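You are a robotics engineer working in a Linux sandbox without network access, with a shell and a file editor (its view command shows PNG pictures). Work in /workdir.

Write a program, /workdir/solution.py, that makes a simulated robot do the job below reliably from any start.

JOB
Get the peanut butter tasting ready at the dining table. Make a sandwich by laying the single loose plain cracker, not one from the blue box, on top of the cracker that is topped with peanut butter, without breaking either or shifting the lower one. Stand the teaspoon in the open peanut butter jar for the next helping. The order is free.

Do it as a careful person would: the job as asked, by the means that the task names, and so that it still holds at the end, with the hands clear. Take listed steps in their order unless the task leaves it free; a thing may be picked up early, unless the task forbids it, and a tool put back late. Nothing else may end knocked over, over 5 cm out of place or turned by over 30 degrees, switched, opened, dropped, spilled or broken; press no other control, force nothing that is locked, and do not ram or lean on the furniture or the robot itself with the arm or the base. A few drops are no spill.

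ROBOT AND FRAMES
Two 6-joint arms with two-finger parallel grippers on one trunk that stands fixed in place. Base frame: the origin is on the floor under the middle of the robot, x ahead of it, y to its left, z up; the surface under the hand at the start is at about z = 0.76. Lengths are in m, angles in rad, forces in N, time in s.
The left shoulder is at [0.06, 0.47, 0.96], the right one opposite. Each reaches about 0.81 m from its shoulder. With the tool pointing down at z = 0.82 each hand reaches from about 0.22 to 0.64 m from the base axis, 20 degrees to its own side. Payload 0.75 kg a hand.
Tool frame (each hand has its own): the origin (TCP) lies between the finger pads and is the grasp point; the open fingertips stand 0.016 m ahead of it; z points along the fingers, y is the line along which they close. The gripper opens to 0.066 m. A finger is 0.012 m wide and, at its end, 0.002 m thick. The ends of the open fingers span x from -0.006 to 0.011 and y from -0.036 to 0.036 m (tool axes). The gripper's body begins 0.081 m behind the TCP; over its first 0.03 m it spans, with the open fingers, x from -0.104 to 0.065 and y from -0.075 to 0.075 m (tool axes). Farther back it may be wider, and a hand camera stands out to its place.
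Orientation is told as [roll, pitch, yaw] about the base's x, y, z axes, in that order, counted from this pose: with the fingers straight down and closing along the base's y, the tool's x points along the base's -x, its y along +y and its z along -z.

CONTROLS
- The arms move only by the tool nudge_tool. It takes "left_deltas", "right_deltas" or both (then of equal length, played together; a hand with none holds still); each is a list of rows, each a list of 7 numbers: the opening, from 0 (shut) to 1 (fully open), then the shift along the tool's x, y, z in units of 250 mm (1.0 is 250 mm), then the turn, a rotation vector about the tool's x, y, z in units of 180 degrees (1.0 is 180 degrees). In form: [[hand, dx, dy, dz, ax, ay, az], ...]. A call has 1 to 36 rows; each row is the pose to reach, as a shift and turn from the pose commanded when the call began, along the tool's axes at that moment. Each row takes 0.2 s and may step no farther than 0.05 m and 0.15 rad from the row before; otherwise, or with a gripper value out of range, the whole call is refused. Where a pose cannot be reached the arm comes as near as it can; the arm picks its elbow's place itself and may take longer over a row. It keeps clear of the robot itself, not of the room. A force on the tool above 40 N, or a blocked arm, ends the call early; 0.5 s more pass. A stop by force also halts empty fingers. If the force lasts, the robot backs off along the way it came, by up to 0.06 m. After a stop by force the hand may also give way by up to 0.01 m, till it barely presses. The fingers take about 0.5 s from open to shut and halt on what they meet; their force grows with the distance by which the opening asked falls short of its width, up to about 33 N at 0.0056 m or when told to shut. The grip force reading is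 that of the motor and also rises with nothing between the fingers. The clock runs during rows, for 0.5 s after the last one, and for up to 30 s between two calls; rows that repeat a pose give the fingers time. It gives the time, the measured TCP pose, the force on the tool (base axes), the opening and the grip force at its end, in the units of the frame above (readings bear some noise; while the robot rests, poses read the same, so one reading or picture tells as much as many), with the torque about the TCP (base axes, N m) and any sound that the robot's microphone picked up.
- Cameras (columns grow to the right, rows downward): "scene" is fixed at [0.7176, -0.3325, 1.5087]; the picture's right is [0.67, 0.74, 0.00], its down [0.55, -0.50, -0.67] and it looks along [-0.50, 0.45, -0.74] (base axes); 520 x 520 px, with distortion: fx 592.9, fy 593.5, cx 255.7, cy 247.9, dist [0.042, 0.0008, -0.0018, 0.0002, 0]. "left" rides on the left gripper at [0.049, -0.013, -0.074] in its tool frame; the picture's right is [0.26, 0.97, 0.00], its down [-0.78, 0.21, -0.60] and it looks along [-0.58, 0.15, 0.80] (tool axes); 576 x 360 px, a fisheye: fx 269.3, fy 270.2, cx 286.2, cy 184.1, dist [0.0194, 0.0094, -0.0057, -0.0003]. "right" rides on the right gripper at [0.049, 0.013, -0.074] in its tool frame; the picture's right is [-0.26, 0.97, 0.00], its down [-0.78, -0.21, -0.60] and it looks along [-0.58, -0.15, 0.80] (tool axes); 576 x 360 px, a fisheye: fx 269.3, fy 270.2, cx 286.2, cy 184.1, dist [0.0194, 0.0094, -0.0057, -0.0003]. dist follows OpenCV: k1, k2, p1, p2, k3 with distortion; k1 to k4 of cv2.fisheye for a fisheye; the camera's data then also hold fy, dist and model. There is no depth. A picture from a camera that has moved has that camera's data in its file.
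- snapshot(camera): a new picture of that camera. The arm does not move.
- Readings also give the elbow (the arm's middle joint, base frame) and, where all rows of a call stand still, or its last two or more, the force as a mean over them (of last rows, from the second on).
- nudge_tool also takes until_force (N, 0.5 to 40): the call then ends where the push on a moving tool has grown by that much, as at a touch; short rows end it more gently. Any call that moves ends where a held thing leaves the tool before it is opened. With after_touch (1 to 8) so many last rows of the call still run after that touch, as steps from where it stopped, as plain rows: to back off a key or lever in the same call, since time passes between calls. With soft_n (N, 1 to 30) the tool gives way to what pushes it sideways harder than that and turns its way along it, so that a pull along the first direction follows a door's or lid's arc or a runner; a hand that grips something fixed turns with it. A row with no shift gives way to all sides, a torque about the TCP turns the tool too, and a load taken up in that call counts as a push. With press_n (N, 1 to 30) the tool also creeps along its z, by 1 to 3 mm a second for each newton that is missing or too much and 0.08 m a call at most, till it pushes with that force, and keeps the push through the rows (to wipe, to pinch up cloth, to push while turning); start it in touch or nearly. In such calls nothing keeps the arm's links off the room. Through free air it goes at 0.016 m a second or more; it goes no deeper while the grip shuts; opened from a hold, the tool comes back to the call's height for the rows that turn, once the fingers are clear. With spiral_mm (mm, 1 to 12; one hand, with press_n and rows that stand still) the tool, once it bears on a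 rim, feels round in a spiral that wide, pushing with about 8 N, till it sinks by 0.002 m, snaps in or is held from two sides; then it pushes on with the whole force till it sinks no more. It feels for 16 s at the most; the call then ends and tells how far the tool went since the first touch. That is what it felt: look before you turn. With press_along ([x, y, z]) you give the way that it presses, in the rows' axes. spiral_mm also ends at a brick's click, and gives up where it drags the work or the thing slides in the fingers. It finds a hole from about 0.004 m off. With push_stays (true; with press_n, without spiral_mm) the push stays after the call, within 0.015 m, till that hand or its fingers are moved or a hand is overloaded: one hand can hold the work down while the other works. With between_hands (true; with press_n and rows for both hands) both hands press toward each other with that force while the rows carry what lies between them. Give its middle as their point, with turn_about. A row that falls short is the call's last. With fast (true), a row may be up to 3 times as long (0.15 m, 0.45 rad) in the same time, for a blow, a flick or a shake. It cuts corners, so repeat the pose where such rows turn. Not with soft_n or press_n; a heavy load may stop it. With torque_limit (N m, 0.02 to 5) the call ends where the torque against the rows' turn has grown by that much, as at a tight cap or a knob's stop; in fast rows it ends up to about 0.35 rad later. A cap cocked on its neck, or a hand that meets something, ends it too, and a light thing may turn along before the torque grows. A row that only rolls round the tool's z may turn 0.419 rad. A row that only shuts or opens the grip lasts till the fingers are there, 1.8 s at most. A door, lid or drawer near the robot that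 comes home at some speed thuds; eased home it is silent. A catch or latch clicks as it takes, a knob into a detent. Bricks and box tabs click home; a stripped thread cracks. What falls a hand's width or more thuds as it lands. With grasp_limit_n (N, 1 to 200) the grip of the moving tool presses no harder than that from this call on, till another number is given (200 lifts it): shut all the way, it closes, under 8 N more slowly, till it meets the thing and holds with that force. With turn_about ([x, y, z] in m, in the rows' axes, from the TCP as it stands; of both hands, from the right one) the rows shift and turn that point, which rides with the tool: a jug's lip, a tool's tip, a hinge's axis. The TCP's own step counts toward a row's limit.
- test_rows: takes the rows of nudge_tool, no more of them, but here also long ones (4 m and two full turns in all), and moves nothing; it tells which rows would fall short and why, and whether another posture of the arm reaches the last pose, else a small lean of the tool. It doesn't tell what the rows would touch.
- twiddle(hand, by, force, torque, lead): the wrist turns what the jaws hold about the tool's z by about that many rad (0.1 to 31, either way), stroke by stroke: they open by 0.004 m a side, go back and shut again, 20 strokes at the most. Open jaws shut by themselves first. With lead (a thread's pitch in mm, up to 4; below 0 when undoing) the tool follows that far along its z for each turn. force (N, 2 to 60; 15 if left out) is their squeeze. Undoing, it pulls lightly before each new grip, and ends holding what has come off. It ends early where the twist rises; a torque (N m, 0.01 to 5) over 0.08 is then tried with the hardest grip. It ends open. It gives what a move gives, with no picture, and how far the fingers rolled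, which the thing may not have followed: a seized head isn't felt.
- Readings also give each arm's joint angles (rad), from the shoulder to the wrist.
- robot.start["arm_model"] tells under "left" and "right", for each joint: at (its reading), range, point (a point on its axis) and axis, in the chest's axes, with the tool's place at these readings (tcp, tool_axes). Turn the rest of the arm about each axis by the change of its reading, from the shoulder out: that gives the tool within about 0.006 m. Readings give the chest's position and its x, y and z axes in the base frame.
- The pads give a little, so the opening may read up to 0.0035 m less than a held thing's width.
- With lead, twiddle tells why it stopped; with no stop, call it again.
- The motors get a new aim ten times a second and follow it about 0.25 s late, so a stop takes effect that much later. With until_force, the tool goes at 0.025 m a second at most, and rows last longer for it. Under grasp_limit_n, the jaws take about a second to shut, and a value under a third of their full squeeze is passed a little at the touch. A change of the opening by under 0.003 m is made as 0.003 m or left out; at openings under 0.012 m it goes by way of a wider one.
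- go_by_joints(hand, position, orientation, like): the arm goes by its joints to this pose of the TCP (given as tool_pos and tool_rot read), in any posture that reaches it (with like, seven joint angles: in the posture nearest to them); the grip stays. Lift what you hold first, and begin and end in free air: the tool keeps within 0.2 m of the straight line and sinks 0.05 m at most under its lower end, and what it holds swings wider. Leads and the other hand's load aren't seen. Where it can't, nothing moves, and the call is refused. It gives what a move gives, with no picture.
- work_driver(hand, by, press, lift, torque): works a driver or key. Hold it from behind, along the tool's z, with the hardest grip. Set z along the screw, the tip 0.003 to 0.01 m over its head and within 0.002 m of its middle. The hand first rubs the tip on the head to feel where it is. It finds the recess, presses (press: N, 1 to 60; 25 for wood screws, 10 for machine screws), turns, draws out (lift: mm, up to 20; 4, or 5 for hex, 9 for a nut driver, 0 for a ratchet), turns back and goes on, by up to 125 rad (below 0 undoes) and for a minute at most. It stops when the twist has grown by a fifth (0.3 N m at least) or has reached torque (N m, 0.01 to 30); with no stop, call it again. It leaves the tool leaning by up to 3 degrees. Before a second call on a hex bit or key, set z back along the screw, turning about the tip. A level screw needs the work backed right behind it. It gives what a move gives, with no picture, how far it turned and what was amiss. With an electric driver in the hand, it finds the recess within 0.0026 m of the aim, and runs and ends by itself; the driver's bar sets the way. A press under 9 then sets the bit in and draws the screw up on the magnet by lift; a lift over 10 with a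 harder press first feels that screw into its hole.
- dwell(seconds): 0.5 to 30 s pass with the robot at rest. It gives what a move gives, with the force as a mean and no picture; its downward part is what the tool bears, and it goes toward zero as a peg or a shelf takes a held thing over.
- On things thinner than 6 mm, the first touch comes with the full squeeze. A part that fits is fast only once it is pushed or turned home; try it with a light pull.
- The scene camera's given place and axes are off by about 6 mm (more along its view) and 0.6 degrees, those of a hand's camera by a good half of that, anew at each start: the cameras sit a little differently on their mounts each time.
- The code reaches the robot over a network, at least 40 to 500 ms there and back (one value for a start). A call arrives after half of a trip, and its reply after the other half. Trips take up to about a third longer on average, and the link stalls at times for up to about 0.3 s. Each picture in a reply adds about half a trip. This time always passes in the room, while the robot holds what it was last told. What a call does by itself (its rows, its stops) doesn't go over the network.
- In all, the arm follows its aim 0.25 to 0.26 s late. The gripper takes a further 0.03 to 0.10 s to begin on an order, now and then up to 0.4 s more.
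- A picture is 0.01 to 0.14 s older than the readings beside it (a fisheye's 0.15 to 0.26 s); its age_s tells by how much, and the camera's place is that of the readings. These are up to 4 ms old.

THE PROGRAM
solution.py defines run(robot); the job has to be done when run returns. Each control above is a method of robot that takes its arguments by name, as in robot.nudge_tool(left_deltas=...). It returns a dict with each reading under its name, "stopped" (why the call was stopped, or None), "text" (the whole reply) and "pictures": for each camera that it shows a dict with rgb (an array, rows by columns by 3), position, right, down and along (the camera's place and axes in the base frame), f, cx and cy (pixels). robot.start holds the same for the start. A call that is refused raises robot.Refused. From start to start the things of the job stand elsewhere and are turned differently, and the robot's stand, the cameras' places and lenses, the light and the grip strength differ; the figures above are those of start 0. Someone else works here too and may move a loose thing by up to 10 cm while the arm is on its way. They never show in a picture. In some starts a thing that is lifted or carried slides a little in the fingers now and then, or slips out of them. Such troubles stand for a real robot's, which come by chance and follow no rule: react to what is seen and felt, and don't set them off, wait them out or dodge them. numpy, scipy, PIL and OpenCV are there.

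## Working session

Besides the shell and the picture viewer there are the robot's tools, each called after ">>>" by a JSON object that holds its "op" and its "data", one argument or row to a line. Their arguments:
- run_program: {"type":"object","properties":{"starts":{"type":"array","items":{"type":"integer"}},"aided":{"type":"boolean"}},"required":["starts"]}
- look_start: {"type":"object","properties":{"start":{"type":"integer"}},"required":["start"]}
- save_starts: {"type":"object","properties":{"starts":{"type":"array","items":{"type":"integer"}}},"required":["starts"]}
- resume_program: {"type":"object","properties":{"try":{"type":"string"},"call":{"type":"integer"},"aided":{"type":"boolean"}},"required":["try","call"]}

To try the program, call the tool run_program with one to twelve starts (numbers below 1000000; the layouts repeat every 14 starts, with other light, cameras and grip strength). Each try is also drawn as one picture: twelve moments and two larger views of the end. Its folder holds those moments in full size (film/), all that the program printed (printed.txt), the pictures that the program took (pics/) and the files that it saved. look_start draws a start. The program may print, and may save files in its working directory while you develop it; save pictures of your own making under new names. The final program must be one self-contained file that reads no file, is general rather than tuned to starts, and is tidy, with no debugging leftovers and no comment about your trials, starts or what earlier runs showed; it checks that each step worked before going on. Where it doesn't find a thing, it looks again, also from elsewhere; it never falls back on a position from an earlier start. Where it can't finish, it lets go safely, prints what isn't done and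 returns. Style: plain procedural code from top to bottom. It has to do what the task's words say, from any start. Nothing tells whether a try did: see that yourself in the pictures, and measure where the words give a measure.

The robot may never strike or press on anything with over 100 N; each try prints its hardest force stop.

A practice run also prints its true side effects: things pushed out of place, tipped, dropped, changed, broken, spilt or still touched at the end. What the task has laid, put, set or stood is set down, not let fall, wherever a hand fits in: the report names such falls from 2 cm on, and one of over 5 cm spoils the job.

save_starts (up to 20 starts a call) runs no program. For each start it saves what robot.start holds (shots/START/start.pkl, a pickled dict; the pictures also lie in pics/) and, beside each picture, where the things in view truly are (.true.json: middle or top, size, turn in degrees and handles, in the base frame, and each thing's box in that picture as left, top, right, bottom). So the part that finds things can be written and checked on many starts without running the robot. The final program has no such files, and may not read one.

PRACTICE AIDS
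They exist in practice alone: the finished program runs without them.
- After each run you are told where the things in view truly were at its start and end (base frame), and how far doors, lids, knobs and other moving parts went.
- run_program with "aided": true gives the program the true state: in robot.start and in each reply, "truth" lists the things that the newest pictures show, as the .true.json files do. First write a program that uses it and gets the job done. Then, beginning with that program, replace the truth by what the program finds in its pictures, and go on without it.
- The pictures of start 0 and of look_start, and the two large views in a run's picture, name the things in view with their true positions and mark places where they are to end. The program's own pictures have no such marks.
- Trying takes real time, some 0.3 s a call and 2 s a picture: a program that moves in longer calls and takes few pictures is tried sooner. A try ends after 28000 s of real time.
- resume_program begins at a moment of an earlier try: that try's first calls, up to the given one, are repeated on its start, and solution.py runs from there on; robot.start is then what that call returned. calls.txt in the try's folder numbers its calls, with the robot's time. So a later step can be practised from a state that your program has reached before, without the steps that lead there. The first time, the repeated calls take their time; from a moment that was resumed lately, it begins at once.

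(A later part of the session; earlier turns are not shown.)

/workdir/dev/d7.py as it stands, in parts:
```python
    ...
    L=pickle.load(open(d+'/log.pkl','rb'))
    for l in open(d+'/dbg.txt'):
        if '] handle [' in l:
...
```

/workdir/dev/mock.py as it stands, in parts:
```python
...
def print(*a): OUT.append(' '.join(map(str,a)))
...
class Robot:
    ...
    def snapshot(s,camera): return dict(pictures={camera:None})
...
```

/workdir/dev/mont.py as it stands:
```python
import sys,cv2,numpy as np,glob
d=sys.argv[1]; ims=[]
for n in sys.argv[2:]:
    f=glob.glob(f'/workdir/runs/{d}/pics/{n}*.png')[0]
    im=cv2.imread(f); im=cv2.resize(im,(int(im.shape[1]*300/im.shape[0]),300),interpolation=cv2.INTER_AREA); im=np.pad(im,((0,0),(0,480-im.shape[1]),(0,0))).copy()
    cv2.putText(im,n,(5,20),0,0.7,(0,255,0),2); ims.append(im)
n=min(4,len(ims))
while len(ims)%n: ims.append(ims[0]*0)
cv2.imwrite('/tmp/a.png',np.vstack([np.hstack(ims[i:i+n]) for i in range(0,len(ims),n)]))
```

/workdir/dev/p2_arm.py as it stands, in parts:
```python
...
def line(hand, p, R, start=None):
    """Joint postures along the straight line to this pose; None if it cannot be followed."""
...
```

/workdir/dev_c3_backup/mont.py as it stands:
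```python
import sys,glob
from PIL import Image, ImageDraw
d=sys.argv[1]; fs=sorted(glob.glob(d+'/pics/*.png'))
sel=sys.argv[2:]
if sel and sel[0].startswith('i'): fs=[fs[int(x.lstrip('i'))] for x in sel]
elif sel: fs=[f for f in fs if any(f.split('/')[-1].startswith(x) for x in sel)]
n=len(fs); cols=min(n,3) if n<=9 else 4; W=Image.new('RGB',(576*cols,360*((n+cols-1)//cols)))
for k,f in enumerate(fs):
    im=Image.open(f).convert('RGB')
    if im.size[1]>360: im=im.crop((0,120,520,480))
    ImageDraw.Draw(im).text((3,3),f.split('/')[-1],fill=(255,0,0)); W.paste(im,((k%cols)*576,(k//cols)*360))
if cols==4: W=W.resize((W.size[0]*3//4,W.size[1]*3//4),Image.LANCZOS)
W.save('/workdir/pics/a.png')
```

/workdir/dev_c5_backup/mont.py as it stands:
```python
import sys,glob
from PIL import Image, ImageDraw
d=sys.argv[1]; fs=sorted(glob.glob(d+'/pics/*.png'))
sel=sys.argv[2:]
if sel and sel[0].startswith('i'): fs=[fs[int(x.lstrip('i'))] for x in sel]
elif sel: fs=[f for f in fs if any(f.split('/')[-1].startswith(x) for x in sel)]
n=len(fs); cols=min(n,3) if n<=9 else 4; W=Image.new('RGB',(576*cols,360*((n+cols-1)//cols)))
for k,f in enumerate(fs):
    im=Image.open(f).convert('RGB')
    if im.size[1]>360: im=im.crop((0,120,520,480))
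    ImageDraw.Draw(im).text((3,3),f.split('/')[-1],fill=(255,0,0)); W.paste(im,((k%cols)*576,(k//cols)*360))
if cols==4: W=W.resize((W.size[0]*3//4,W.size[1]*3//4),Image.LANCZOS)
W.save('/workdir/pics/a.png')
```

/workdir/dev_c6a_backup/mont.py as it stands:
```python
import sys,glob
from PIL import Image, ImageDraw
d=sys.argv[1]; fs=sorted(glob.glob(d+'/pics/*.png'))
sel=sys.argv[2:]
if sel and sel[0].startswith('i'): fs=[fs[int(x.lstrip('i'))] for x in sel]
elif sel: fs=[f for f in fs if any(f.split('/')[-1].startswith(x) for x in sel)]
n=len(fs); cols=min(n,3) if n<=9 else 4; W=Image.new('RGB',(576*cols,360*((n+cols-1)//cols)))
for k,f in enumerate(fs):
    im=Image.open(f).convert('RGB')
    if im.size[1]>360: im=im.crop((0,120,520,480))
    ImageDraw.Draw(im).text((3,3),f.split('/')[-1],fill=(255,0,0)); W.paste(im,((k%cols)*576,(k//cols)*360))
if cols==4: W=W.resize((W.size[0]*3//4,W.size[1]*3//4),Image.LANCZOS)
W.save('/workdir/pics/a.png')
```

View /workdir/runs/033_start115/film.png

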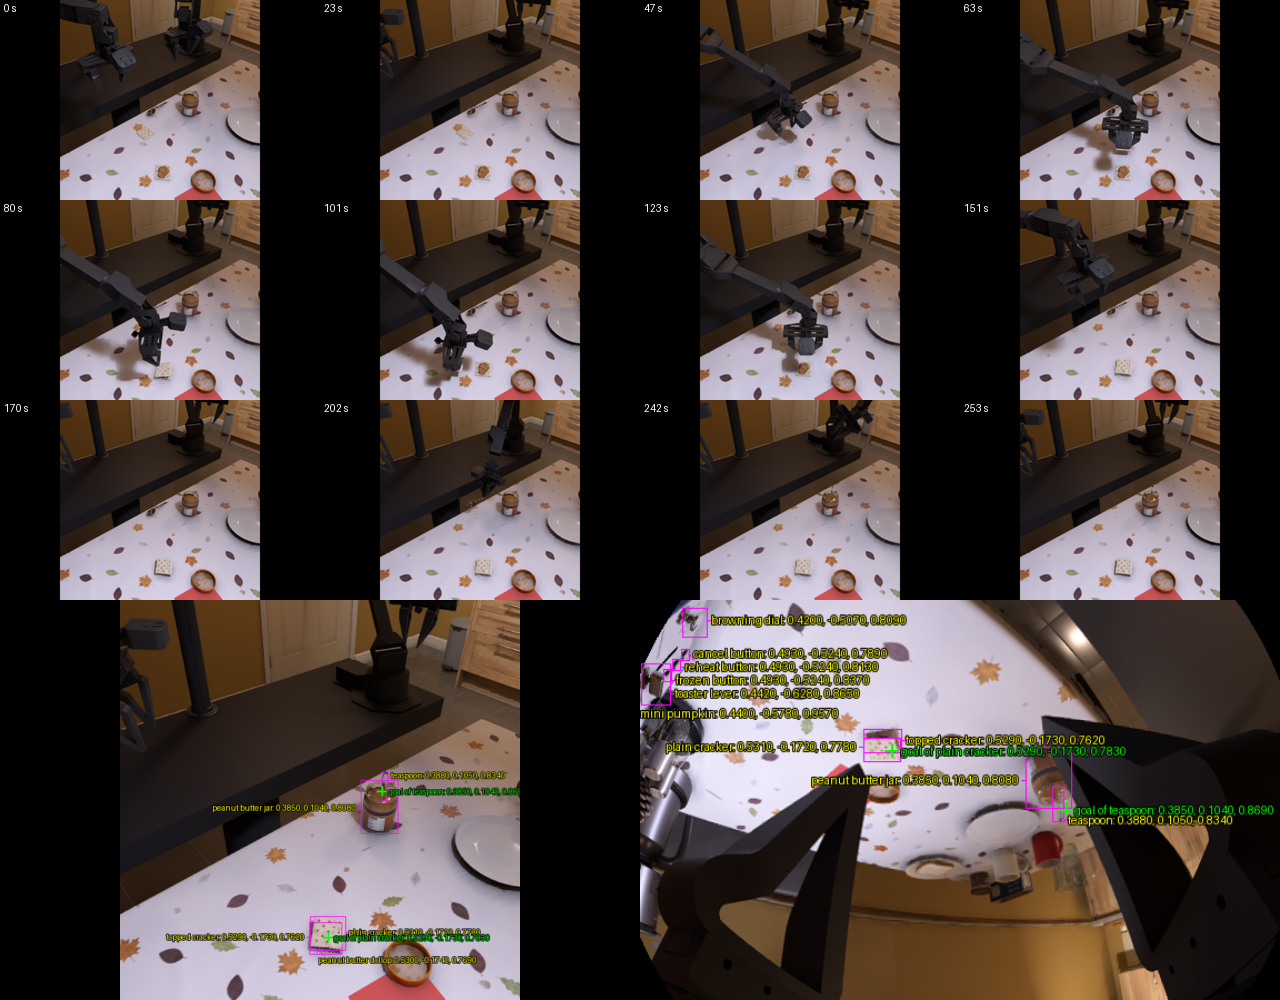

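```bash
python3 /workdir/dev/mont.py 033_start115 022 028 031 038 041 043 047 052 055 060 062 065 071 076 079 085; cd /workdir/runs/033_start115/pics; python3 - <<'E'
import cv2,numpy as np
ims=[]
for n in ['000','007','029','053','056','077','091']:
    im=cv2.imread(n+'_scene.png')[370:510,190:350]; im=cv2.resize(im,None,fx=3,fy=3,interpolation=cv2.INTER_CUBIC)
    for x in range(0,480,60): cv2.line(im,(x,0),(x,420),(0,255,0),1)
    for y in range(0,420,60): cv2.line(im,(0,y),(480,y),(0,255,0),1)
    cv2.putText(im,n,(5,20),0,0.7,(0,0,255),2); ims.append(im)
ims.append(ims[0]*0)
cv2.imwrite('/tmp/b.png',np.vstack([np.hstack(ims[:4]),np.hstack(ims[4:])]))
E
```

```text
(no output)
```

View /tmp/a.png

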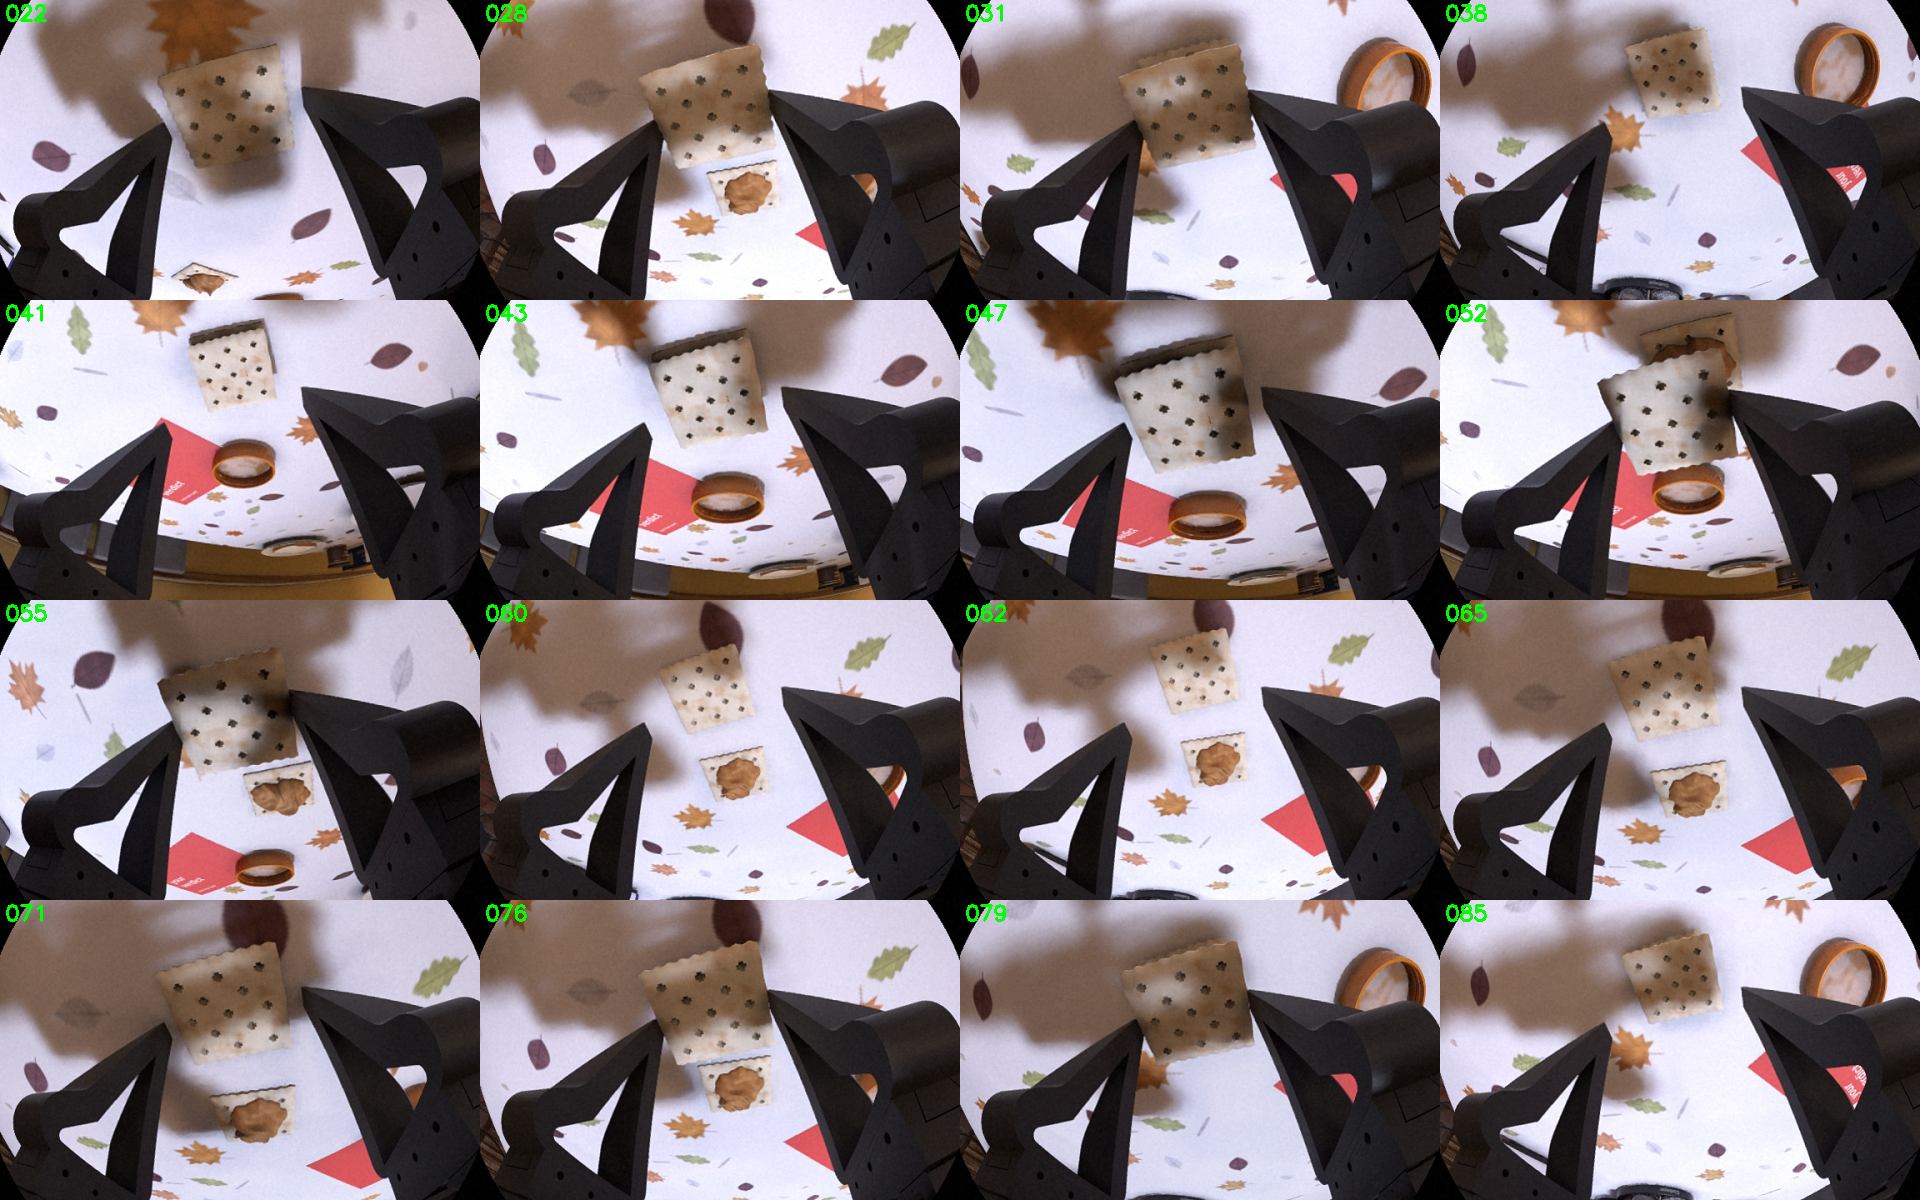

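View /tmp/b.png

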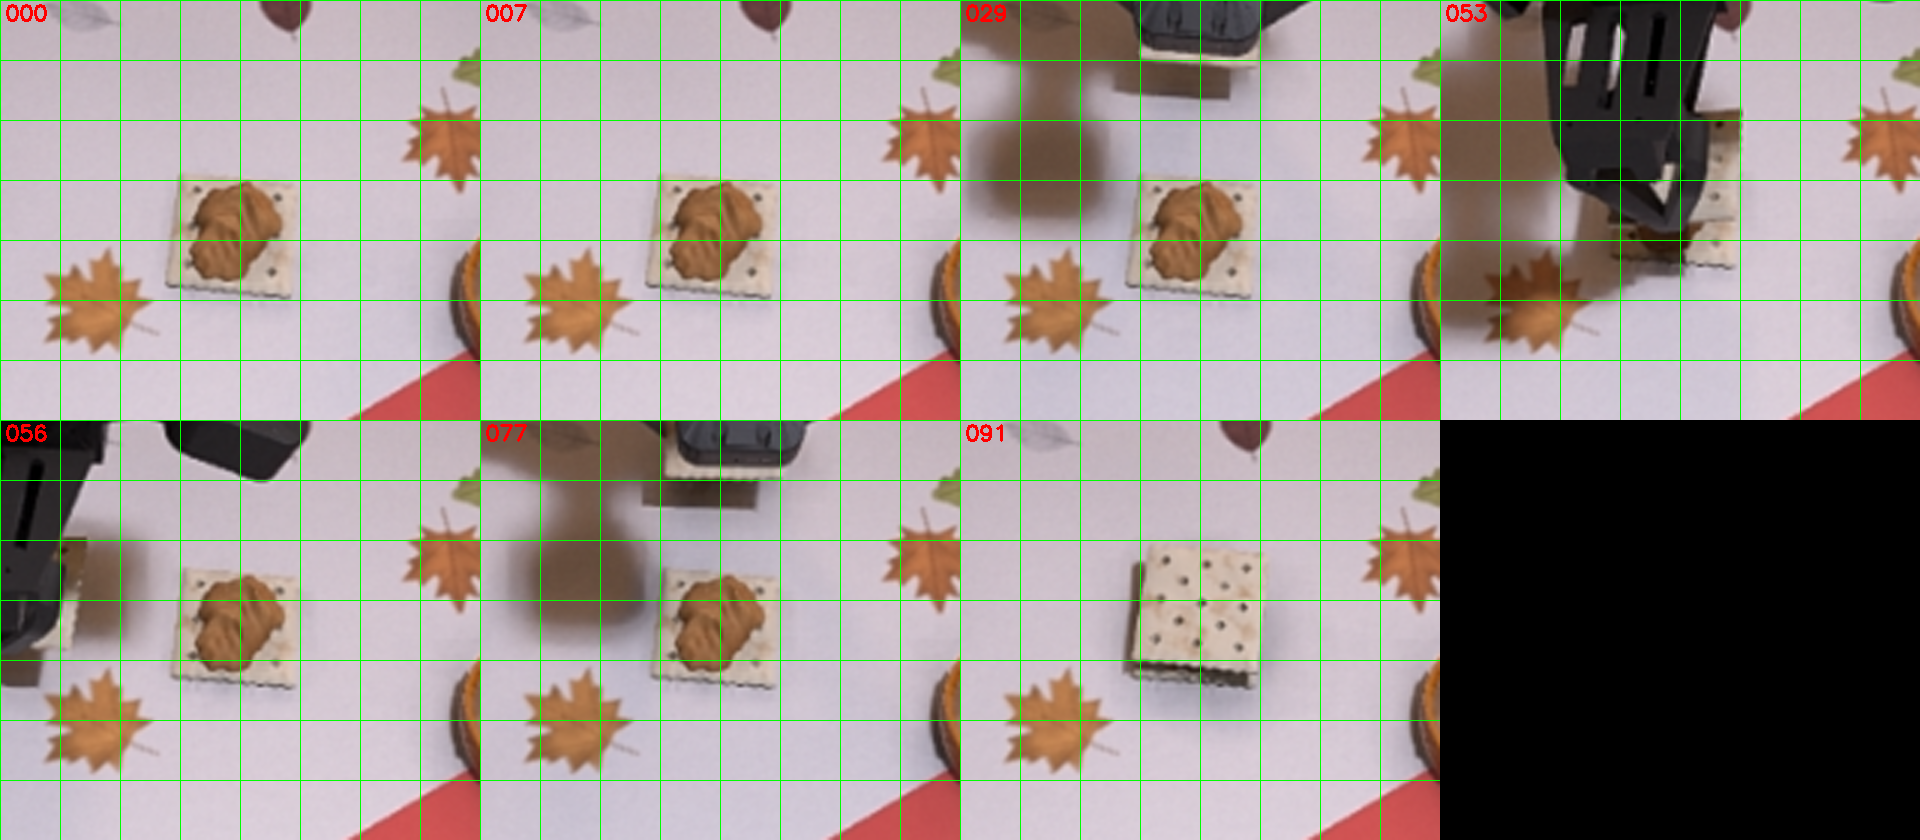

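```bash
cd /workdir; cat > solution.py <<'E'
def run(robot):
    r = robot.start
    for k in ("right_tool_pos", "right_tool_rot", "right_opening", "right_grip_force", "right_contact_force"):
        print(k, r.get(k))
    r = robot.snapshot(camera="right")
    for t in r.get("truth", []):
        if "cracker" in str(t.get("name")) or "dollop" in str(t.get("name")):
            print(t)
    r = robot.snapshot(camera="scene")
    r = robot.snapshot(camera="left")
E
cat dev/devwrap.py | head -80
```

```text
import pickle, time
np.set_printoptions(precision=1, suppress=True, linewidth=200)
LOG = []
def dbg(*a):
    if len(LOG) >= len(OLD): print(f"[{S['reply']['clock']:.0f}|{len(LOG)-1}]", *a, file=open('dbg.txt', 'a'))
def truth(name):
    for k, kw, r in LOG[::-1]:
        for x in r.get('truth') or []:
            if x['name'] == name: return x
def tr(*names):
    for n in names:
        x = truth(n); dbg('TRUTH', n, ' '.join(f'{k}={v}' for k, v in x.items() if k not in ('name', 'size', 'box', 'corners')) if x else None)
OLD = pickle.load(open(f'/workdir/runs/{REPLAY[0]}/log.pkl', 'rb'))[:REPLAY[1] + 1] if 'REPLAY' in globals() else []
class Proxy:
    def __init__(s, robot):
        s._r = robot; s.start = OLD[0][2] if OLD else robot.start; s.Refused = robot.Refused; LOG.append(('start', {}, s.start))
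    def __getattr__(s, n):
        f = getattr(s._r, n)
        def g(**kw):
            if len(LOG) < len(OLD):
                assert OLD[len(LOG)][0] == n, (len(LOG), n)
                LOG.append(OLD[len(LOG)]); return LOG[-1][2]
            r = f(**kw); LOG.append((n, kw, r))
            if 'sound' in r['text'] or 'hear' in r['text']: dbg('SOUND', [l for l in r['text'].split('\n') if 'sound' in l or 'hear' in l])
            return r
        return g
_run = run
def run(robot):
    try: _run(Proxy(robot))
    finally: pickle.dump(LOG, open('log.pkl', 'wb'))
NAMES = dict(plain='plain cracker', topped='topped cracker', spoon='teaspoon', jar='peanut butter jar')
def terr(name, pose):
    t = truth(NAMES[name])
    if not t: return ''
    per = np.pi / 2 if name == 'plain' else 2 * np.pi
    return 'err ' + str(np.r_[(pose[:2] - t['centre'][:2]) * 1000, 0 if name == 'jar' else np.degrees(wrap(pose[2] - np.radians(t['yaw']), per))])
def inhand(hand, name):
    t = truth(NAMES[name])
    if not t: return ''
    p, R = true_pose(hand)
    return f"true in tool {R.T @ (np.array(t['centre']) - p) * 1000} yaw {t['yaw']} tilt {t['tilt']} open {S['reply'][hand + '_opening']}"
_look = look
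def look(name):
    cam = _look(name)
    LOG[-1][2]['cam'] = dict(p=cam['p'], R=cam['R'], located=cam.get('located'), things={k: v.copy() for k, v in S['things'].items()},
                             tool={h: true_pose(h) for h in HANDS})
    return cam
```

>>> {"op": "resume_program", "data": {
  "try": "033_start115",
  "call": 35,
  "aided": true
}}

```text
start 115: the program ran to its end; ended at 90 s after 3 calls; force stops 0; side effects: none; picture: runs/034_start115/film.png
truly, at the start (base frame, m): plain cracker middle [0.36, -0.122, 0.762], turned 96.0 degrees; topped cracker middle [0.538, -0.183, 0.762], turned -46.0 degrees; teaspoon middle [0.28, 0.013, 0.767], turned -83.0 degrees; peanut butter jar middle [0.385, 0.104, 0.808], turned 163.0 degrees; peanut butter dollop middle [0.539, -0.184, 0.769]; browning dial middle [0.42, -0.507, 0.809], turned to 100.0 degrees (shut 0.0, open 250.0); mini pumpkin middle [0.44, -0.578, 0.957], turned -160.0 degrees; snack plate middle [0.615, 0.235, 0.77], turned 180.0 degrees; jar lid middle [0.649, -0.106, 0.77], turned 180.0 degrees
truly, at the end (base frame, m): plain cracker middle [0.538, -0.183, 0.778], turned 45.0 degrees; topped cracker middle [0.538, -0.183, 0.762], turned -46.0 degrees; teaspoon middle [0.28, 0.013, 0.767], turned -83.0 degrees; peanut butter jar middle [0.385, 0.104, 0.808], turned 163.0 degrees; jar lid middle [0.649, -0.106, 0.77], turned 180.0 degrees; tasting card middle [0.72, -0.168, 0.76], its own corners [[0.816, -0.122, 0.76], [0.647, -0.09, 0.76], [0.624, -0.214, 0.76], [0.793, -0.246, 0.76]], 100% lying open; pepper shaker cap middle [0.653, -0.532, 0.864], turned 180.0 degrees; cruet stand middle [0.684, -0.562, 0.828], turned 180.0 degrees;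 snack plate middle [0.615, 0.235, 0.77], turned 180.0 degrees; vinegar cruet middle [0.655, -0.592, 0.826], turned 180.0 degrees; pine cone middle [0.679, -0.559, 0.943], turned -160.0 degrees; vinegar cruet cap middle [0.655, -0.592, 0.864], turned 180.0 degrees; mini pumpkin middle [0.44, -0.578, 0.957], turned -160.0 degrees
truly, parts that move: browning dial turns from 0 (shut) to 250 (open) degrees: 100 at the start, 100 to 100 on the way, 100 at the end
right_tool_pos [0.5369, -0.1797, 0.7888]
right_tool_rot [-0.096, -0.23, 0.812]
right_opening 0.066
right_grip_force 0.1
right_contact_force [1.2, 1.1, 3.6]
{'name': 'plain cracker', 'centre': [0.538, -0.183, 0.778], 'size': [0.053, 0.053, 0.004], 'yaw': 45.0, 'tilt': 15, 'foot_top_z': [0.768, 0.788]}
{'name': 'topped cracker', 'centre': [0.538, -0.183, 0.762], 'size': [0.053, 0.053, 0.004], 'yaw': -46.0, 'tilt': 0, 'foot_top_z': [0.76, 0.764]}
{'name': 'peanut butter dollop', 'centre': [0.539, -0.184, 0.769], 'corners': [[0.54, -0.203, 0.769], [0.552, -0.198, 0.768], [0.545, -0.166, 0.768], [0.522, -0.18, 0.77]], 'top_z': 0.776}
```

>>> {"op": "resume_program", "data": {
  "try": "033_start115",
  "call": 36,
  "aided": true
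}}

```text
start 115: the program ran to its end; ended at 93 s after 3 calls; force stops 0; side effects: cracker is still touched; dollop is still touched; picture: runs/035_start115/film.png
truly, at the start (base frame, m): plain cracker middle [0.36, -0.122, 0.762], turned 96.0 degrees; topped cracker middle [0.538, -0.183, 0.762], turned -46.0 degrees; teaspoon middle [0.28, 0.013, 0.767], turned -83.0 degrees; peanut butter jar middle [0.385, 0.104, 0.808], turned 163.0 degrees; peanut butter dollop middle [0.539, -0.184, 0.769]; browning dial middle [0.42, -0.507, 0.809], turned to 100.0 degrees (shut 0.0, open 250.0); mini pumpkin middle [0.44, -0.578, 0.957], turned -160.0 degrees; snack plate middle [0.615, 0.235, 0.77], turned 180.0 degrees; jar lid middle [0.649, -0.106, 0.77], turned 180.0 degrees
truly, at the end (base frame, m): plain cracker middle [0.538, -0.183, 0.777], turned 44.0 degrees; topped cracker middle [0.531, -0.172, 0.762], turned -48.0 degrees; teaspoon middle [0.28, 0.013, 0.767], turned -83.0 degrees; peanut butter jar middle [0.385, 0.104, 0.808], turned 163.0 degrees; peanut butter dollop middle [0.532, -0.173, 0.769]; jar lid middle [0.649, -0.106, 0.77], turned 180.0 degrees; tasting card middle [0.72, -0.168, 0.76], its own corners [[0.816, -0.122, 0.76], [0.647, -0.09, 0.76], [0.624, -0.214, 0.76], [0.793, -0.246, 0.76]], 100% lying open; pepper shaker cap middle [0.653, -0.532, 0.864], turned 180.0 degrees; cruet stand middle [0.684, -0.562, 0.828], turned 180.0 degrees; snack plate middle [0.615, 0.235, 0.77], turned 180.0 degrees; vinegar cruet middle [0.655, -0.592, 0.826], turned 180.0 degrees; pine cone middle [0.679, -0.559, 0.943], turned -160.0 degrees; vinegar cruet cap middle [0.655, -0.592, 0.864], turned 180.0 degrees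; mini pumpkin middle [0.44, -0.578, 0.957], turned -160.0 degrees
truly, parts that move: browning dial turns from 0 (shut) to 250 (open) degrees: 100 at the start, 100 to 100 on the way, 100 at the end
right_tool_pos [0.5371, -0.1808, 0.7874]
right_tool_rot [-0.094, -0.231, 0.81]
right_opening 0.0529
right_grip_force 7.0
right_contact_force [-5.6, -1.7, 3.0]
{'name': 'plain cracker', 'centre': [0.538, -0.182, 0.777], 'size': [0.053, 0.053, 0.004], 'yaw': 45.0, 'tilt': 15, 'foot_top_z': [0.767, 0.787]}
{'name': 'topped cracker', 'centre': [0.533, -0.175, 0.762], 'size': [0.053, 0.053, 0.004], 'yaw': -48.0, 'tilt': 0, 'foot_top_z': [0.76, 0.764]}
{'name': 'peanut butter dollop', 'centre': [0.533, -0.175, 0.769], 'corners': [[0.534, -0.194, 0.769], [0.546, -0.19, 0.769], [0.54, -0.158, 0.767], [0.516, -0.171, 0.769]], 'top_z': 0.776}
```

>>> {"op": "resume_program", "data": {
  "try": "033_start115",
  "call": 37,
  "aided": true
}}

```text
start 115: the program ran to its end; ended at 96 s after 3 calls; force stops 0; side effects: cracker is still touched; picture: runs/036_start115/film.png
truly, at the start (base frame, m): plain cracker middle [0.36, -0.122, 0.762], turned 96.0 degrees; topped cracker middle [0.538, -0.183, 0.762], turned -46.0 degrees; teaspoon middle [0.28, 0.013, 0.767], turned -83.0 degrees; peanut butter jar middle [0.385, 0.104, 0.808], turned 163.0 degrees; peanut butter dollop middle [0.539, -0.184, 0.769]; browning dial middle [0.42, -0.507, 0.809], turned to 100.0 degrees (shut 0.0, open 250.0); mini pumpkin middle [0.44, -0.578, 0.957], turned -160.0 degrees; snack plate middle [0.615, 0.235, 0.77], turned 180.0 degrees; jar lid middle [0.649, -0.106, 0.77], turned 180.0 degrees
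truly, at the end (base frame, m): plain cracker middle [0.538, -0.183, 0.811], turned 45.0 degrees; topped cracker middle [0.529, -0.173, 0.762], turned -45.0 degrees; teaspoon middle [0.28, 0.013, 0.767], turned -83.0 degrees; peanut butter jar middle [0.385, 0.104, 0.808], turned 163.0 degrees; peanut butter dollop middle [0.53, -0.174, 0.769]; jar lid middle [0.649, -0.106, 0.77], turned 180.0 degrees; tasting card middle [0.72, -0.168, 0.76], its own corners [[0.816, -0.122, 0.76], [0.647, -0.09, 0.76], [0.624, -0.214, 0.76], [0.793, -0.246, 0.76]], 100% lying open; pepper shaker cap middle [0.653, -0.532, 0.864], turned 180.0 degrees; cruet stand middle [0.684, -0.562, 0.828], turned 180.0 degrees; pine cone middle [0.679, -0.559, 0.943], turned -160.0 degrees; vinegar cruet middle [0.655, -0.592, 0.826], turned 180.0 degrees; mini pumpkin middle [0.44, -0.578, 0.957], turned -160.0 degrees; snack plate middle [0.615, 0.235, 0.77], turned 180.0 degrees; vinegar cruet cap middle [0.655, -0.592, 0.864], turned 180.0 degrees
truly, parts that move: browning dial turns from 0 (shut) to 250 (open) degrees: 100 at the start, 100 to 100 on the way, 100 at the end
right_tool_pos [0.5369, -0.1819, 0.82]
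right_tool_rot [-0.101, -0.22, 0.811]
right_opening 0.0529
right_grip_force 6.6
right_contact_force [-0.6, -1.5, -8.6]
{'name': 'plain cracker', 'centre': [0.538, -0.184, 0.81], 'size': [0.053, 0.053, 0.004], 'yaw': 45.0, 'tilt': 15, 'foot_top_z': [0.8, 0.82]}
{'name': 'topped cracker', 'centre': [0.529, -0.173, 0.762], 'size': [0.053, 0.053, 0.004], 'yaw': -45.0, 'tilt': 0, 'foot_top_z': [0.76, 0.764]}
{'name': 'peanut butter dollop', 'centre': [0.53, -0.174, 0.769], 'corners': [[0.531, -0.193, 0.769], [0.543, -0.187, 0.768], [0.536, -0.156, 0.768], [0.513, -0.17, 0.77]], 'top_z': 0.776}
```

```bash
cd /workdir; cp dev/final_v1.py solution.py; grep -h "TRUTH plain" runs/*/dbg.txt /dev/null | wc -l; grep "TRUTH plain\|TRUTH topped" runs/*/dbg.txt | sed 's/runs\///; s/\/dbg.txt//; s/foot_top_z.*//' | awk '{ if ($0 ~ /plain/) printf "%s", $0; else print " || " $5,$6,$7,$8 }' | cut -c1-200 | tail -90
```

```text
77
020_start2:[106|44] TRUTH plain cracker centre=[0.472, -0.232, 0.778] yaw=157.0 tilt=20  || centre=[0.476, -0.236, 0.762] yaw=-19.0
020_start2:[199|86] TRUTH plain cracker centre=[0.472, -0.232, 0.778] yaw=157.0 tilt=20  || centre=[0.476, -0.236, 0.762] yaw=-19.0
020_start3:[71|29] TRUTH plain cracker centre=[0.542, -0.182, 0.778] yaw=40.0 tilt=9  || centre=[0.538, -0.183, 0.762] yaw=-46.0
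020_start3:[172|71] TRUTH plain cracker centre=[0.542, -0.182, 0.778] yaw=40.0 tilt=9  || centre=[0.538, -0.183, 0.762] yaw=-46.0
020_start4:[275|118] TRUTH plain cracker centre=[0.479, -0.235, 0.776] yaw=116.0 tilt=24  || centre=[0.486, -0.231, 0.762] yaw=-156.0
020_start5:[79|33] TRUTH plain cracker centre=[0.492, -0.261, 0.778] yaw=127.0 tilt=9  || centre=[0.494, -0.258, 0.762] yaw=-142.0
020_start5:[182|77] TRUTH plain cracker centre=[0.492, -0.261, 0.778] yaw=127.0 tilt=9  || centre=[0.494, -0.258, 0.762] yaw=-142.0
020_start6:[83|33] TRUTH plain cracker centre=[0.503, -0.284, 0.778] yaw=-149.0 tilt=10  || centre=[0.499, -0.282, 0.762] yaw=-55.0
020_start6:[176|74] TRUTH plain cracker centre=[0.503, -0.284, 0.778] yaw=-149.0 tilt=10  || centre=[0.499, -0.282, 0.762] yaw=-55.0
020_start7:[71|30] TRUTH plain cracker centre=[0.492, -0.154, 0.778] yaw=-45.0 tilt=9  || centre=[0.49, -0.153, 0.762] yaw=-43.0
020_start7:[242|95] TRUTH plain cracker centre=[0.492, -0.154, 0.778] yaw=-45.0 tilt=9  || centre=[0.49, -0.153, 0.762] yaw=-43.0
020_start8:[126|45] TRUTH plain cracker centre=[0.526, -0.222, 0.778] yaw=64.0 tilt=10  || centre=[0.524, -0.217, 0.762] yaw=-113.0
020_start8:[632|240] TRUTH plain cracker centre=[0.526, -0.222, 0.778] yaw=64.0 tilt=10  || centre=[0.524, -0.217, 0.762] yaw=-113.0
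020_start9:[123|57] TRUTH plain cracker centre=[0.549, -0.316, 0.778] yaw=129.0 tilt=9  || centre=[0.548, -0.314, 0.762] yaw=-55.0
020_start9:[216|97] TRUTH plain cracker centre=[0.549, -0.316, 0.778] yaw=129.0 tilt=9  || centre=[0.548, -0.314, 0.762] yaw=-55.0
022_start10:[153|62] TRUTH plain cracker centre=[0.494, -0.264, 0.778] yaw=179.0 tilt=9  || centre=[0.492, -0.263, 0.762] yaw=-91.0
022_start10:[318|129] TRUTH plain cracker centre=[0.494, -0.264, 0.778] yaw=179.0 tilt=9  || centre=[0.492, -0.263, 0.762] yaw=-91.0
023_start4:[60|23] TRUTH plain cracker centre=[0.294, -0.231, 0.762] yaw=97.0 tilt=0  || centre=[0.486, -0.231, 0.762] yaw=-156.0
023_start4:[96|48] TRUTH plain cracker centre=[0.489, -0.234, 0.778] yaw=113.0 tilt=8  || centre=[0.486, -0.231, 0.762] yaw=-156.0
023_start4:[239|108] TRUTH plain cracker centre=[0.489, -0.234, 0.778] yaw=113.0 tilt=8  || centre=[0.486, -0.231, 0.762] yaw=-156.0
024_start4:[63|23] TRUTH plain cracker centre=[0.393, -0.268, 0.762] yaw=114.0 tilt=0  || centre=[0.486, -0.231, 0.762] yaw=-156.0
024_start4:[89|42] TRUTH plain cracker centre=[0.427, -0.255, 0.762] yaw=113.0 tilt=0  || centre=[0.486, -0.231, 0.762] yaw=-156.0
024_start4:[112|57] TRUTH plain cracker centre=[0.426, -0.255, 0.762] yaw=114.0 tilt=0  || centre=[0.486, -0.231, 0.762] yaw=-156.0
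024_start4:[142|76] TRUTH plain cracker centre=[0.459, -0.242, 0.77] yaw=115.0 tilt=18  || centre=[0.486, -0.231, 0.762] yaw=-156.0
024_start4:[172|95] TRUTH plain cracker centre=[0.486, -0.233, 0.778] yaw=111.0 tilt=9  || centre=[0.486, -0.231, 0.762] yaw=-156.0
024_start4:[258|140] TRUTH plain cracker centre=[0.486, -0.233, 0.778] yaw=111.0 tilt=9  || centre=[0.486, -0.231, 0.762] yaw=-156.0
024_start8:[61|16] TRUTH plain cracker centre=[0.453, -0.065, 0.762] yaw=101.0 tilt=0  || centre=[0.524, -0.217, 0.762] yaw=-113.0
024_start8:[99|38] TRUTH plain cracker centre=[0.526, -0.219, 0.778] yaw=159.0 tilt=9  || centre=[0.524, -0.217, 0.762] yaw=-113.0
024_start8:[671|310] TRUTH plain cracker centre=[0.526, -0.219, 0.778] yaw=159.0 tilt=9  || centre=[0.524, -0.217, 0.762] yaw=-113.0
026_start4:[63|24] TRUTH plain cracker centre=[0.298, -0.229, 0.762] yaw=98.0 tilt=0  || centre=[0.486, -0.231, 0.762] yaw=-156.0
026_start4:[96|44] TRUTH plain cracker centre=[0.319, -0.208, 0.762] yaw=97.0 tilt=0  || centre=[0.486, -0.231, 0.762] yaw=-156.0
026_start4:[125|62] TRUTH plain cracker centre=[0.33, -0.201, 0.762] yaw=97.0 tilt=0  || centre=[0.486, -0.231, 0.762] yaw=-156.0
026_start4:[173|88] TRUTH plain cracker centre=[0.329, -0.2, 0.762] yaw=97.0 tilt=0  || centre=[0.486, -0.231, 0.762] yaw=-156.0
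026_start4:[198|103] TRUTH plain cracker centre=[0.329, -0.201, 0.762] yaw=97.0 tilt=0  || centre=[0.486, -0.231, 0.762] yaw=-156.0
026_start4:[244|128] TRUTH plain cracker centre=[0.33, -0.201, 0.762] yaw=97.0 tilt=0  || centre=[0.486, -0.231, 0.762] yaw=-156.0
026_start4:[284|150] TRUTH plain cracker centre=[0.347, -0.18, 0.762] yaw=97.0 tilt=0  || centre=[0.486, -0.231, 0.762] yaw=-156.0
026_start4:[296|155] TRUTH plain cracker centre=[0.347, -0.18, 0.762] yaw=97.0 tilt=0  || centre=[0.486, -0.231, 0.762] yaw=-156.0
027_start11:[75|30] TRUTH plain cracker centre=[0.489, -0.212, 0.778] yaw=-9.0 tilt=15  || centre=[0.49, -0.213, 0.762] yaw=-10.0
027_start11:[164|72] TRUTH plain cracker centre=[0.489, -0.212, 0.778] yaw=-9.0 tilt=15  || centre=[0.49, -0.213, 0.762] yaw=-10.0
027_start12:[74|28] TRUTH plain cracker centre=[0.524, -0.301, 0.778] yaw=-61.0 tilt=7  || centre=[0.522, -0.303, 0.762] yaw=-58.0
027_start12:[226|93] TRUTH plain cracker centre=[0.524, -0.301, 0.778] yaw=-61.0 tilt=7  || centre=[0.522, -0.303, 0.762] yaw=-58.0
027_start13:[65|28] TRUTH plain cracker centre=[0.527, -0.188, 0.778] yaw=177.0 tilt=8  || centre=[0.527, -0.186, 0.762] yaw=173.0
027_start13:[241|106] TRUTH plain cracker centre=[0.527, -0.188, 0.778] yaw=177.0 tilt=8  || centre=[0.527, -0.186, 0.762] yaw=173.0
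027_start8:[91|35] TRUTH plain cracker centre=[0.526, -0.219, 0.778] yaw=66.0 tilt=9  || centre=[0.524, -0.217, 0.762] yaw=-113.0
027_start8:[356|139] TRUTH plain cracker centre=[0.526, -0.219, 0.778] yaw=66.0 tilt=9  || centre=[0.524, -0.217, 0.762] yaw=-113.0
028_start14:[66|28] TRUTH plain cracker centre=[0.469, -0.139, 0.778] yaw=-12.0 tilt=9  || centre=[0.471, -0.136, 0.762] yaw=169.0
028_start14:[156|71] TRUTH plain cracker centre=[0.469, -0.139, 0.778] yaw=-12.0 tilt=9  || centre=[0.471, -0.136, 0.762] yaw=169.0
028_start15:[70|26] TRUTH plain cracker centre=[0.445, -0.191, 0.765] yaw=-119.0 tilt=6  || centre=[0.49, -0.165, 0.762] yaw=161.0
028_start15:[124|51] TRUTH plain cracker centre=[0.488, -0.166, 0.778] yaw=-108.0 tilt=9  || centre=[0.49, -0.165, 0.762] yaw=161.0
028_start15:[230|94] TRUTH plain cracker centre=[0.488, -0.166, 0.778] yaw=-108.0 tilt=9  || centre=[0.49, -0.165, 0.762] yaw=161.0
028_start16:[49|11] TRUTH plain cracker centre=[0.254, -0.104, 0.762] yaw=-144.0 tilt=0  || centre=[0.476, -0.236, 0.762] yaw=-19.0
028_start16:[53|14] TRUTH plain cracker centre=[0.254, -0.104, 0.762] yaw=-144.0 tilt=0  || centre=[0.476, -0.236, 0.762] yaw=-19.0
028_start16:[80|30] TRUTH plain cracker centre=[0.279, -0.121, 0.762] yaw=-154.0 tilt=0  || centre=[0.476, -0.236, 0.762] yaw=-19.0
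028_start16:[114|51] TRUTH plain cracker centre=[0.476, -0.234, 0.778] yaw=164.0 tilt=8  || centre=[0.476, -0.236, 0.762] yaw=-19.0
028_start16:[204|93] TRUTH plain cracker centre=[0.476, -0.234, 0.778] yaw=164.0 tilt=8  || centre=[0.476, -0.236, 0.762] yaw=-19.0
028_start17:[75|28] TRUTH plain cracker centre=[0.539, -0.182, 0.778] yaw=46.0 tilt=8  || centre=[0.538, -0.183, 0.762] yaw=-46.0
028_start17:[190|74] TRUTH plain cracker centre=[0.539, -0.182, 0.778] yaw=46.0 tilt=8  || centre=[0.538, -0.183, 0.762] yaw=-46.0
028_start18:[47|13] TRUTH plain cracker centre=[0.265, -0.28, 0.762] yaw=100.0 tilt=0  || centre=[0.486, -0.231, 0.762] yaw=-156.0
028_start18:[88|34] TRUTH plain cracker centre=[0.486, -0.236, 0.778] yaw=115.0 tilt=9  || centre=[0.486, -0.231, 0.762] yaw=-156.0
028_start18:[183|78] TRUTH plain cracker centre=[0.486, -0.236, 0.778] yaw=115.0 tilt=9  || centre=[0.486, -0.231, 0.762] yaw=-156.0
028_start19:[71|25] TRUTH plain cracker centre=[0.387, -0.181, 0.762] yaw=149.0 tilt=0  || centre=[0.494, -0.258, 0.762] yaw=-142.0
028_start19:[94|40] TRUTH plain cracker centre=[0.383, -0.181, 0.762] yaw=150.0 tilt=0  || centre=[0.494, -0.258, 0.762] yaw=-142.0
028_start19:[127|61] TRUTH plain cracker centre=[0.495, -0.261, 0.778] yaw=128.0 tilt=9  || centre=[0.494, -0.258, 0.762] yaw=-142.0
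028_start19:[220|103] TRUTH plain cracker centre=[0.495, -0.261, 0.778] yaw=128.0 tilt=9  || centre=[0.494, -0.258, 0.762] yaw=-142.0
029_start0:[224|96] TRUTH plain cracker centre=[0.316, -0.064, 0.762] yaw=-11.0 tilt=0  || centre=[0.471, -0.136, 0.762] yaw=169.0
029_start2:[232|93] TRUTH plain cracker centre=[0.328, -0.137, 0.762] yaw=-143.0 tilt=0  || centre=[0.476, -0.236, 0.762] yaw=-19.0
029_start5:[174|72] TRUTH plain cracker centre=[0.318, -0.191, 0.762] yaw=178.0 tilt=0  || centre=[0.494, -0.258, 0.762] yaw=-142.0
029_start7:[230|96] TRUTH plain cracker centre=[0.333, -0.039, 0.762] yaw=-18.0 tilt=0  || centre=[0.49, -0.153, 0.762] yaw=-43.0
030_start1:[373|149] TRUTH plain cracker centre=[0.398, -0.217, 0.762] yaw=-130.0 tilt=0  || centre=[0.49, -0.165, 0.762] yaw=161.0
030_start10:[257|99] TRUTH plain cracker centre=[0.404, -0.152, 0.762] yaw=-161.0 tilt=0  || centre=[0.492, -0.263, 0.762] yaw=-91.0
030_start11:[295|115] TRUTH plain cracker centre=[0.325, -0.16, 0.762] yaw=29.0 tilt=0  || centre=[0.49, -0.213, 0.762] yaw=-10.0
030_start3:[208|72] TRUTH plain cracker centre=[0.36, -0.122, 0.762] yaw=96.0 tilt=0  || centre=[0.538, -0.183, 0.762] yaw=-46.0
030_start6:[259|99] TRUTH plain cracker centre=[0.422, -0.253, 0.762] yaw=-106.0 tilt=0  || centre=[0.499, -0.282, 0.762] yaw=-55.0
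030_start9:[192|76] TRUTH plain cracker centre=[0.339, -0.293, 0.762] yaw=-169.0 tilt=0  || centre=[0.548, -0.314, 0.762] yaw=-55.0
031_start13:[520|163] TRUTH plain cracker centre=[0.418, -0.155, 0.762] yaw=164.0 tilt=0  || centre=[0.527, -0.186, 0.762] yaw=173.0
031_start3:[235|94] TRUTH plain cracker centre=[0.36, -0.122, 0.762] yaw=96.0 tilt=0  || centre=[0.538, -0.183, 0.762] yaw=-46.0
031_start4:[169|74] TRUTH plain cracker centre=[0.293, -0.233, 0.762] yaw=98.0 tilt=0  || centre=[0.486, -0.231, 0.762] yaw=-156.0
```

```bash
cd /workdir/runs; for d in 032_* 033_*; do echo "$d: $(ls $d/pics | grep png | sed 's/.png//; s/_left/L/; s/_right/R/; s/_scene/s/' | tr '\n' ' ')"; done
```

```text
032_start104: 000L 000R 000s 009s 010L 011R 016R 018R 021R 024s 025L 026R 029R 031R 037R 043R 044s 046R 054R 057s 058L 059R 061s 062L 067R 069R 075R 081R 082s 083L 089s 090L 097s 098L 100s 101L 102R 
032_start105: 000L 000R 000s 007s 008L 009R 014R 016R 022R 028R 029s 031R 039R 042s 043L 044R 046s 047R 052L 054L 060L 067L 068s 069R 075s 076R 083s 084R 086s 087L 088R 
032_start106: 000L 000R 000s 008s 009L 010R 016R 019R 021R 027s 028L 029R 037R 039R 045R 051R 052s 054R 060R 064s 065L 066R 068s 069R 075L 077L 084L 090L 091s 092R 094L 095s 096R 101s 102R 109s 110R 112s 113L 114R 
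032_start107: 000L 000R 000s 008s 009L 010R 013R 014R 017s 018L 019R 022R 024R 030R 036R 037s 039R 047R 051s 052L 053R 055s 056R 061L 063L 069L 076L 077s 078R 084s 085R 092s 093R 095s 096L 097R 
032_start108: 000L 000R 000s 008s 009L 010R 018R 020R 029R 034R 035s 037R 047R 050s 051L 052R 055s 056L 060R 067s 068L 069R 071s 072L 075R 077R 084R 090R 091s 092L 099s 100L 108s 109L 111s 112L 113R 
032_start109: 000L 000R 000s 008s 009L 010R 016R 019R 025R 030R 031s 033R 040R 044s 045L 046R 049s 050L 055R 057R 063R 071R 072s 073L 079s 080L 087s 088L 090s 091L 092R 
032_start110: 000L 000R 000s 009s 010L 011R 017R 020R 022R 025s 026L 027R 030R 032R 038R 041R 043R 046R 052R 057R 058s 060R 070R 074s 075L 076R 078s 079L 083R 086R 091R 098R 099s 100L 105s 106L 113s 114L 116s 117L 118R 
032_start111: 000L 000R 000s 008s 009L 010R 016R 018R 024R 029R 030s 033R 039R 042R 044R 047R 052R 053s 059R 062R 064R 073R 078R 079s 085R 088R 090R 093R 098R 099s 101R 102s 104R 110R 114s 115L 116R 118s 119R 124L 126L 131L 140s 141R 143s 144L 145R 147s 148R 152L 158s 159L 160R 162s 163R 168L 170L 175L 185s 186R 188s 189L 190R 192s 193R 197L 200L 205L 211L 212s 213R 218s 219R 225s 226R 228s 229L 230R 
033_start112: 000L 000R 000s 007s 008L 009R 015R 017R 023R 028R 029s 031R 038R 043s 044L 045R 048s 049R 053L 055L 061L 070L 071s 072R 078s 079R 088s 089R 091s 092L 093R 
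033_start113: 000L 000R 000s 007s 008L 009R 012R 014R 020R 025R 026s 028R 035R 039s 040L 041R 044s 045R 050L 052L 058L 065L 066s 067R 073s 074R 081s 082R 084s 085L 086R 
033_start114: 000L 000R 000s 008s 009L 010R 015R 016R 019R 020R 022R 025R 031R 036R 037s 039R 046R 049s 050L 051R 054s 055R 061L 063L 069L 076L 077s 078R 084s 085R 094s 095R 097s 098L 099R 
033_start115: 000L 000R 000s 007s 008L 009R 014R 016R 022R 028R 029s 031R 038R 041R 043R 047R 052R 053s 055R 056s 060R 062R 065R 071R 076R 077s 079R 085R 091s 092L 093R 096s 097R 101L 103L 111L 118L 119s 120R 125s 126R 133s 134R 136s 137L 138R 
033_start116: 000L 000R 000s 009s 010L 011R 014R 016R 022R 028R 029s 031R 039R 042s 043L 044R 046s 047R 052L 054L 060L 067L 068s 069R 075s 076R 085s 086R 088s 089L 090R 
033_start117: 000L 000R 000s 008s 009L 010R 015R 017R 023R 029R 030s 032R 039R 042s 043L 044R 046s 047R 052L 054L 060L 067L 068s 069R 075s 076R 084s 085R 087s 088L 089R 
033_start118: 000L 000R 000s 008s 009L 010R 013R 015R 021R 026R 027s 033R 036R 038R 042R 047R 048s 050R 057R 060s 061L 062R 066s 067R 072L 074L 080L 085L 086s 087R 094s 095R 102s 103R 105s 106L 107R 
033_start119: 000L 000R 000s 007s 008L 009R 014R 016R 022R 028R 029s 031R 038R 041s 042L 043R 045s 046R 051L 053L 059L 066L 067s 068R 074s 075R 084s 085R 087s 088L 089R 
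033_start120: 000L 000R 000s 007s 008L 009R 018R 021R 027R 032R 033s 035R 042R 045s 046L 047R 050s 051R 057L 059L 065L 077s 078L 079R 081s 082R 088L 090L 095L 102L 103s 104R 109s 110R 117s 118R 120s 121L 122R 
033_start121: 000L 000R 000s 007s 008L 009R 014R 016R 022R 028R 029s 031R 039R 043s 044L 045R 048s 049R 054L 056L 063L 070L 071s 072R 078s 079R 086s 087R 089s 090L 091R 
033_start122: 000L 000R 000s 008s 009L 010R 015R 017R 024R 034R 036R 039R 046R 052R 053s 055R 060R 063s 064L 065R 068s 069L 073R 080s 081L 082R 084s 085L 088R 090R 097R 104R 105s 106L 114s 115L 122s 123L 125s 126L 127R 
033_start123: 000L 000R 000s 008s 009L 010R 016R 019R 025R 033R 035R 038R 044R 049R 050s 052R 059R 062s 063L 064R 066s 067L 071R 074R 079R 086R 087s 088L 094s 095L 102s 103L 105s 106L 107R 
```

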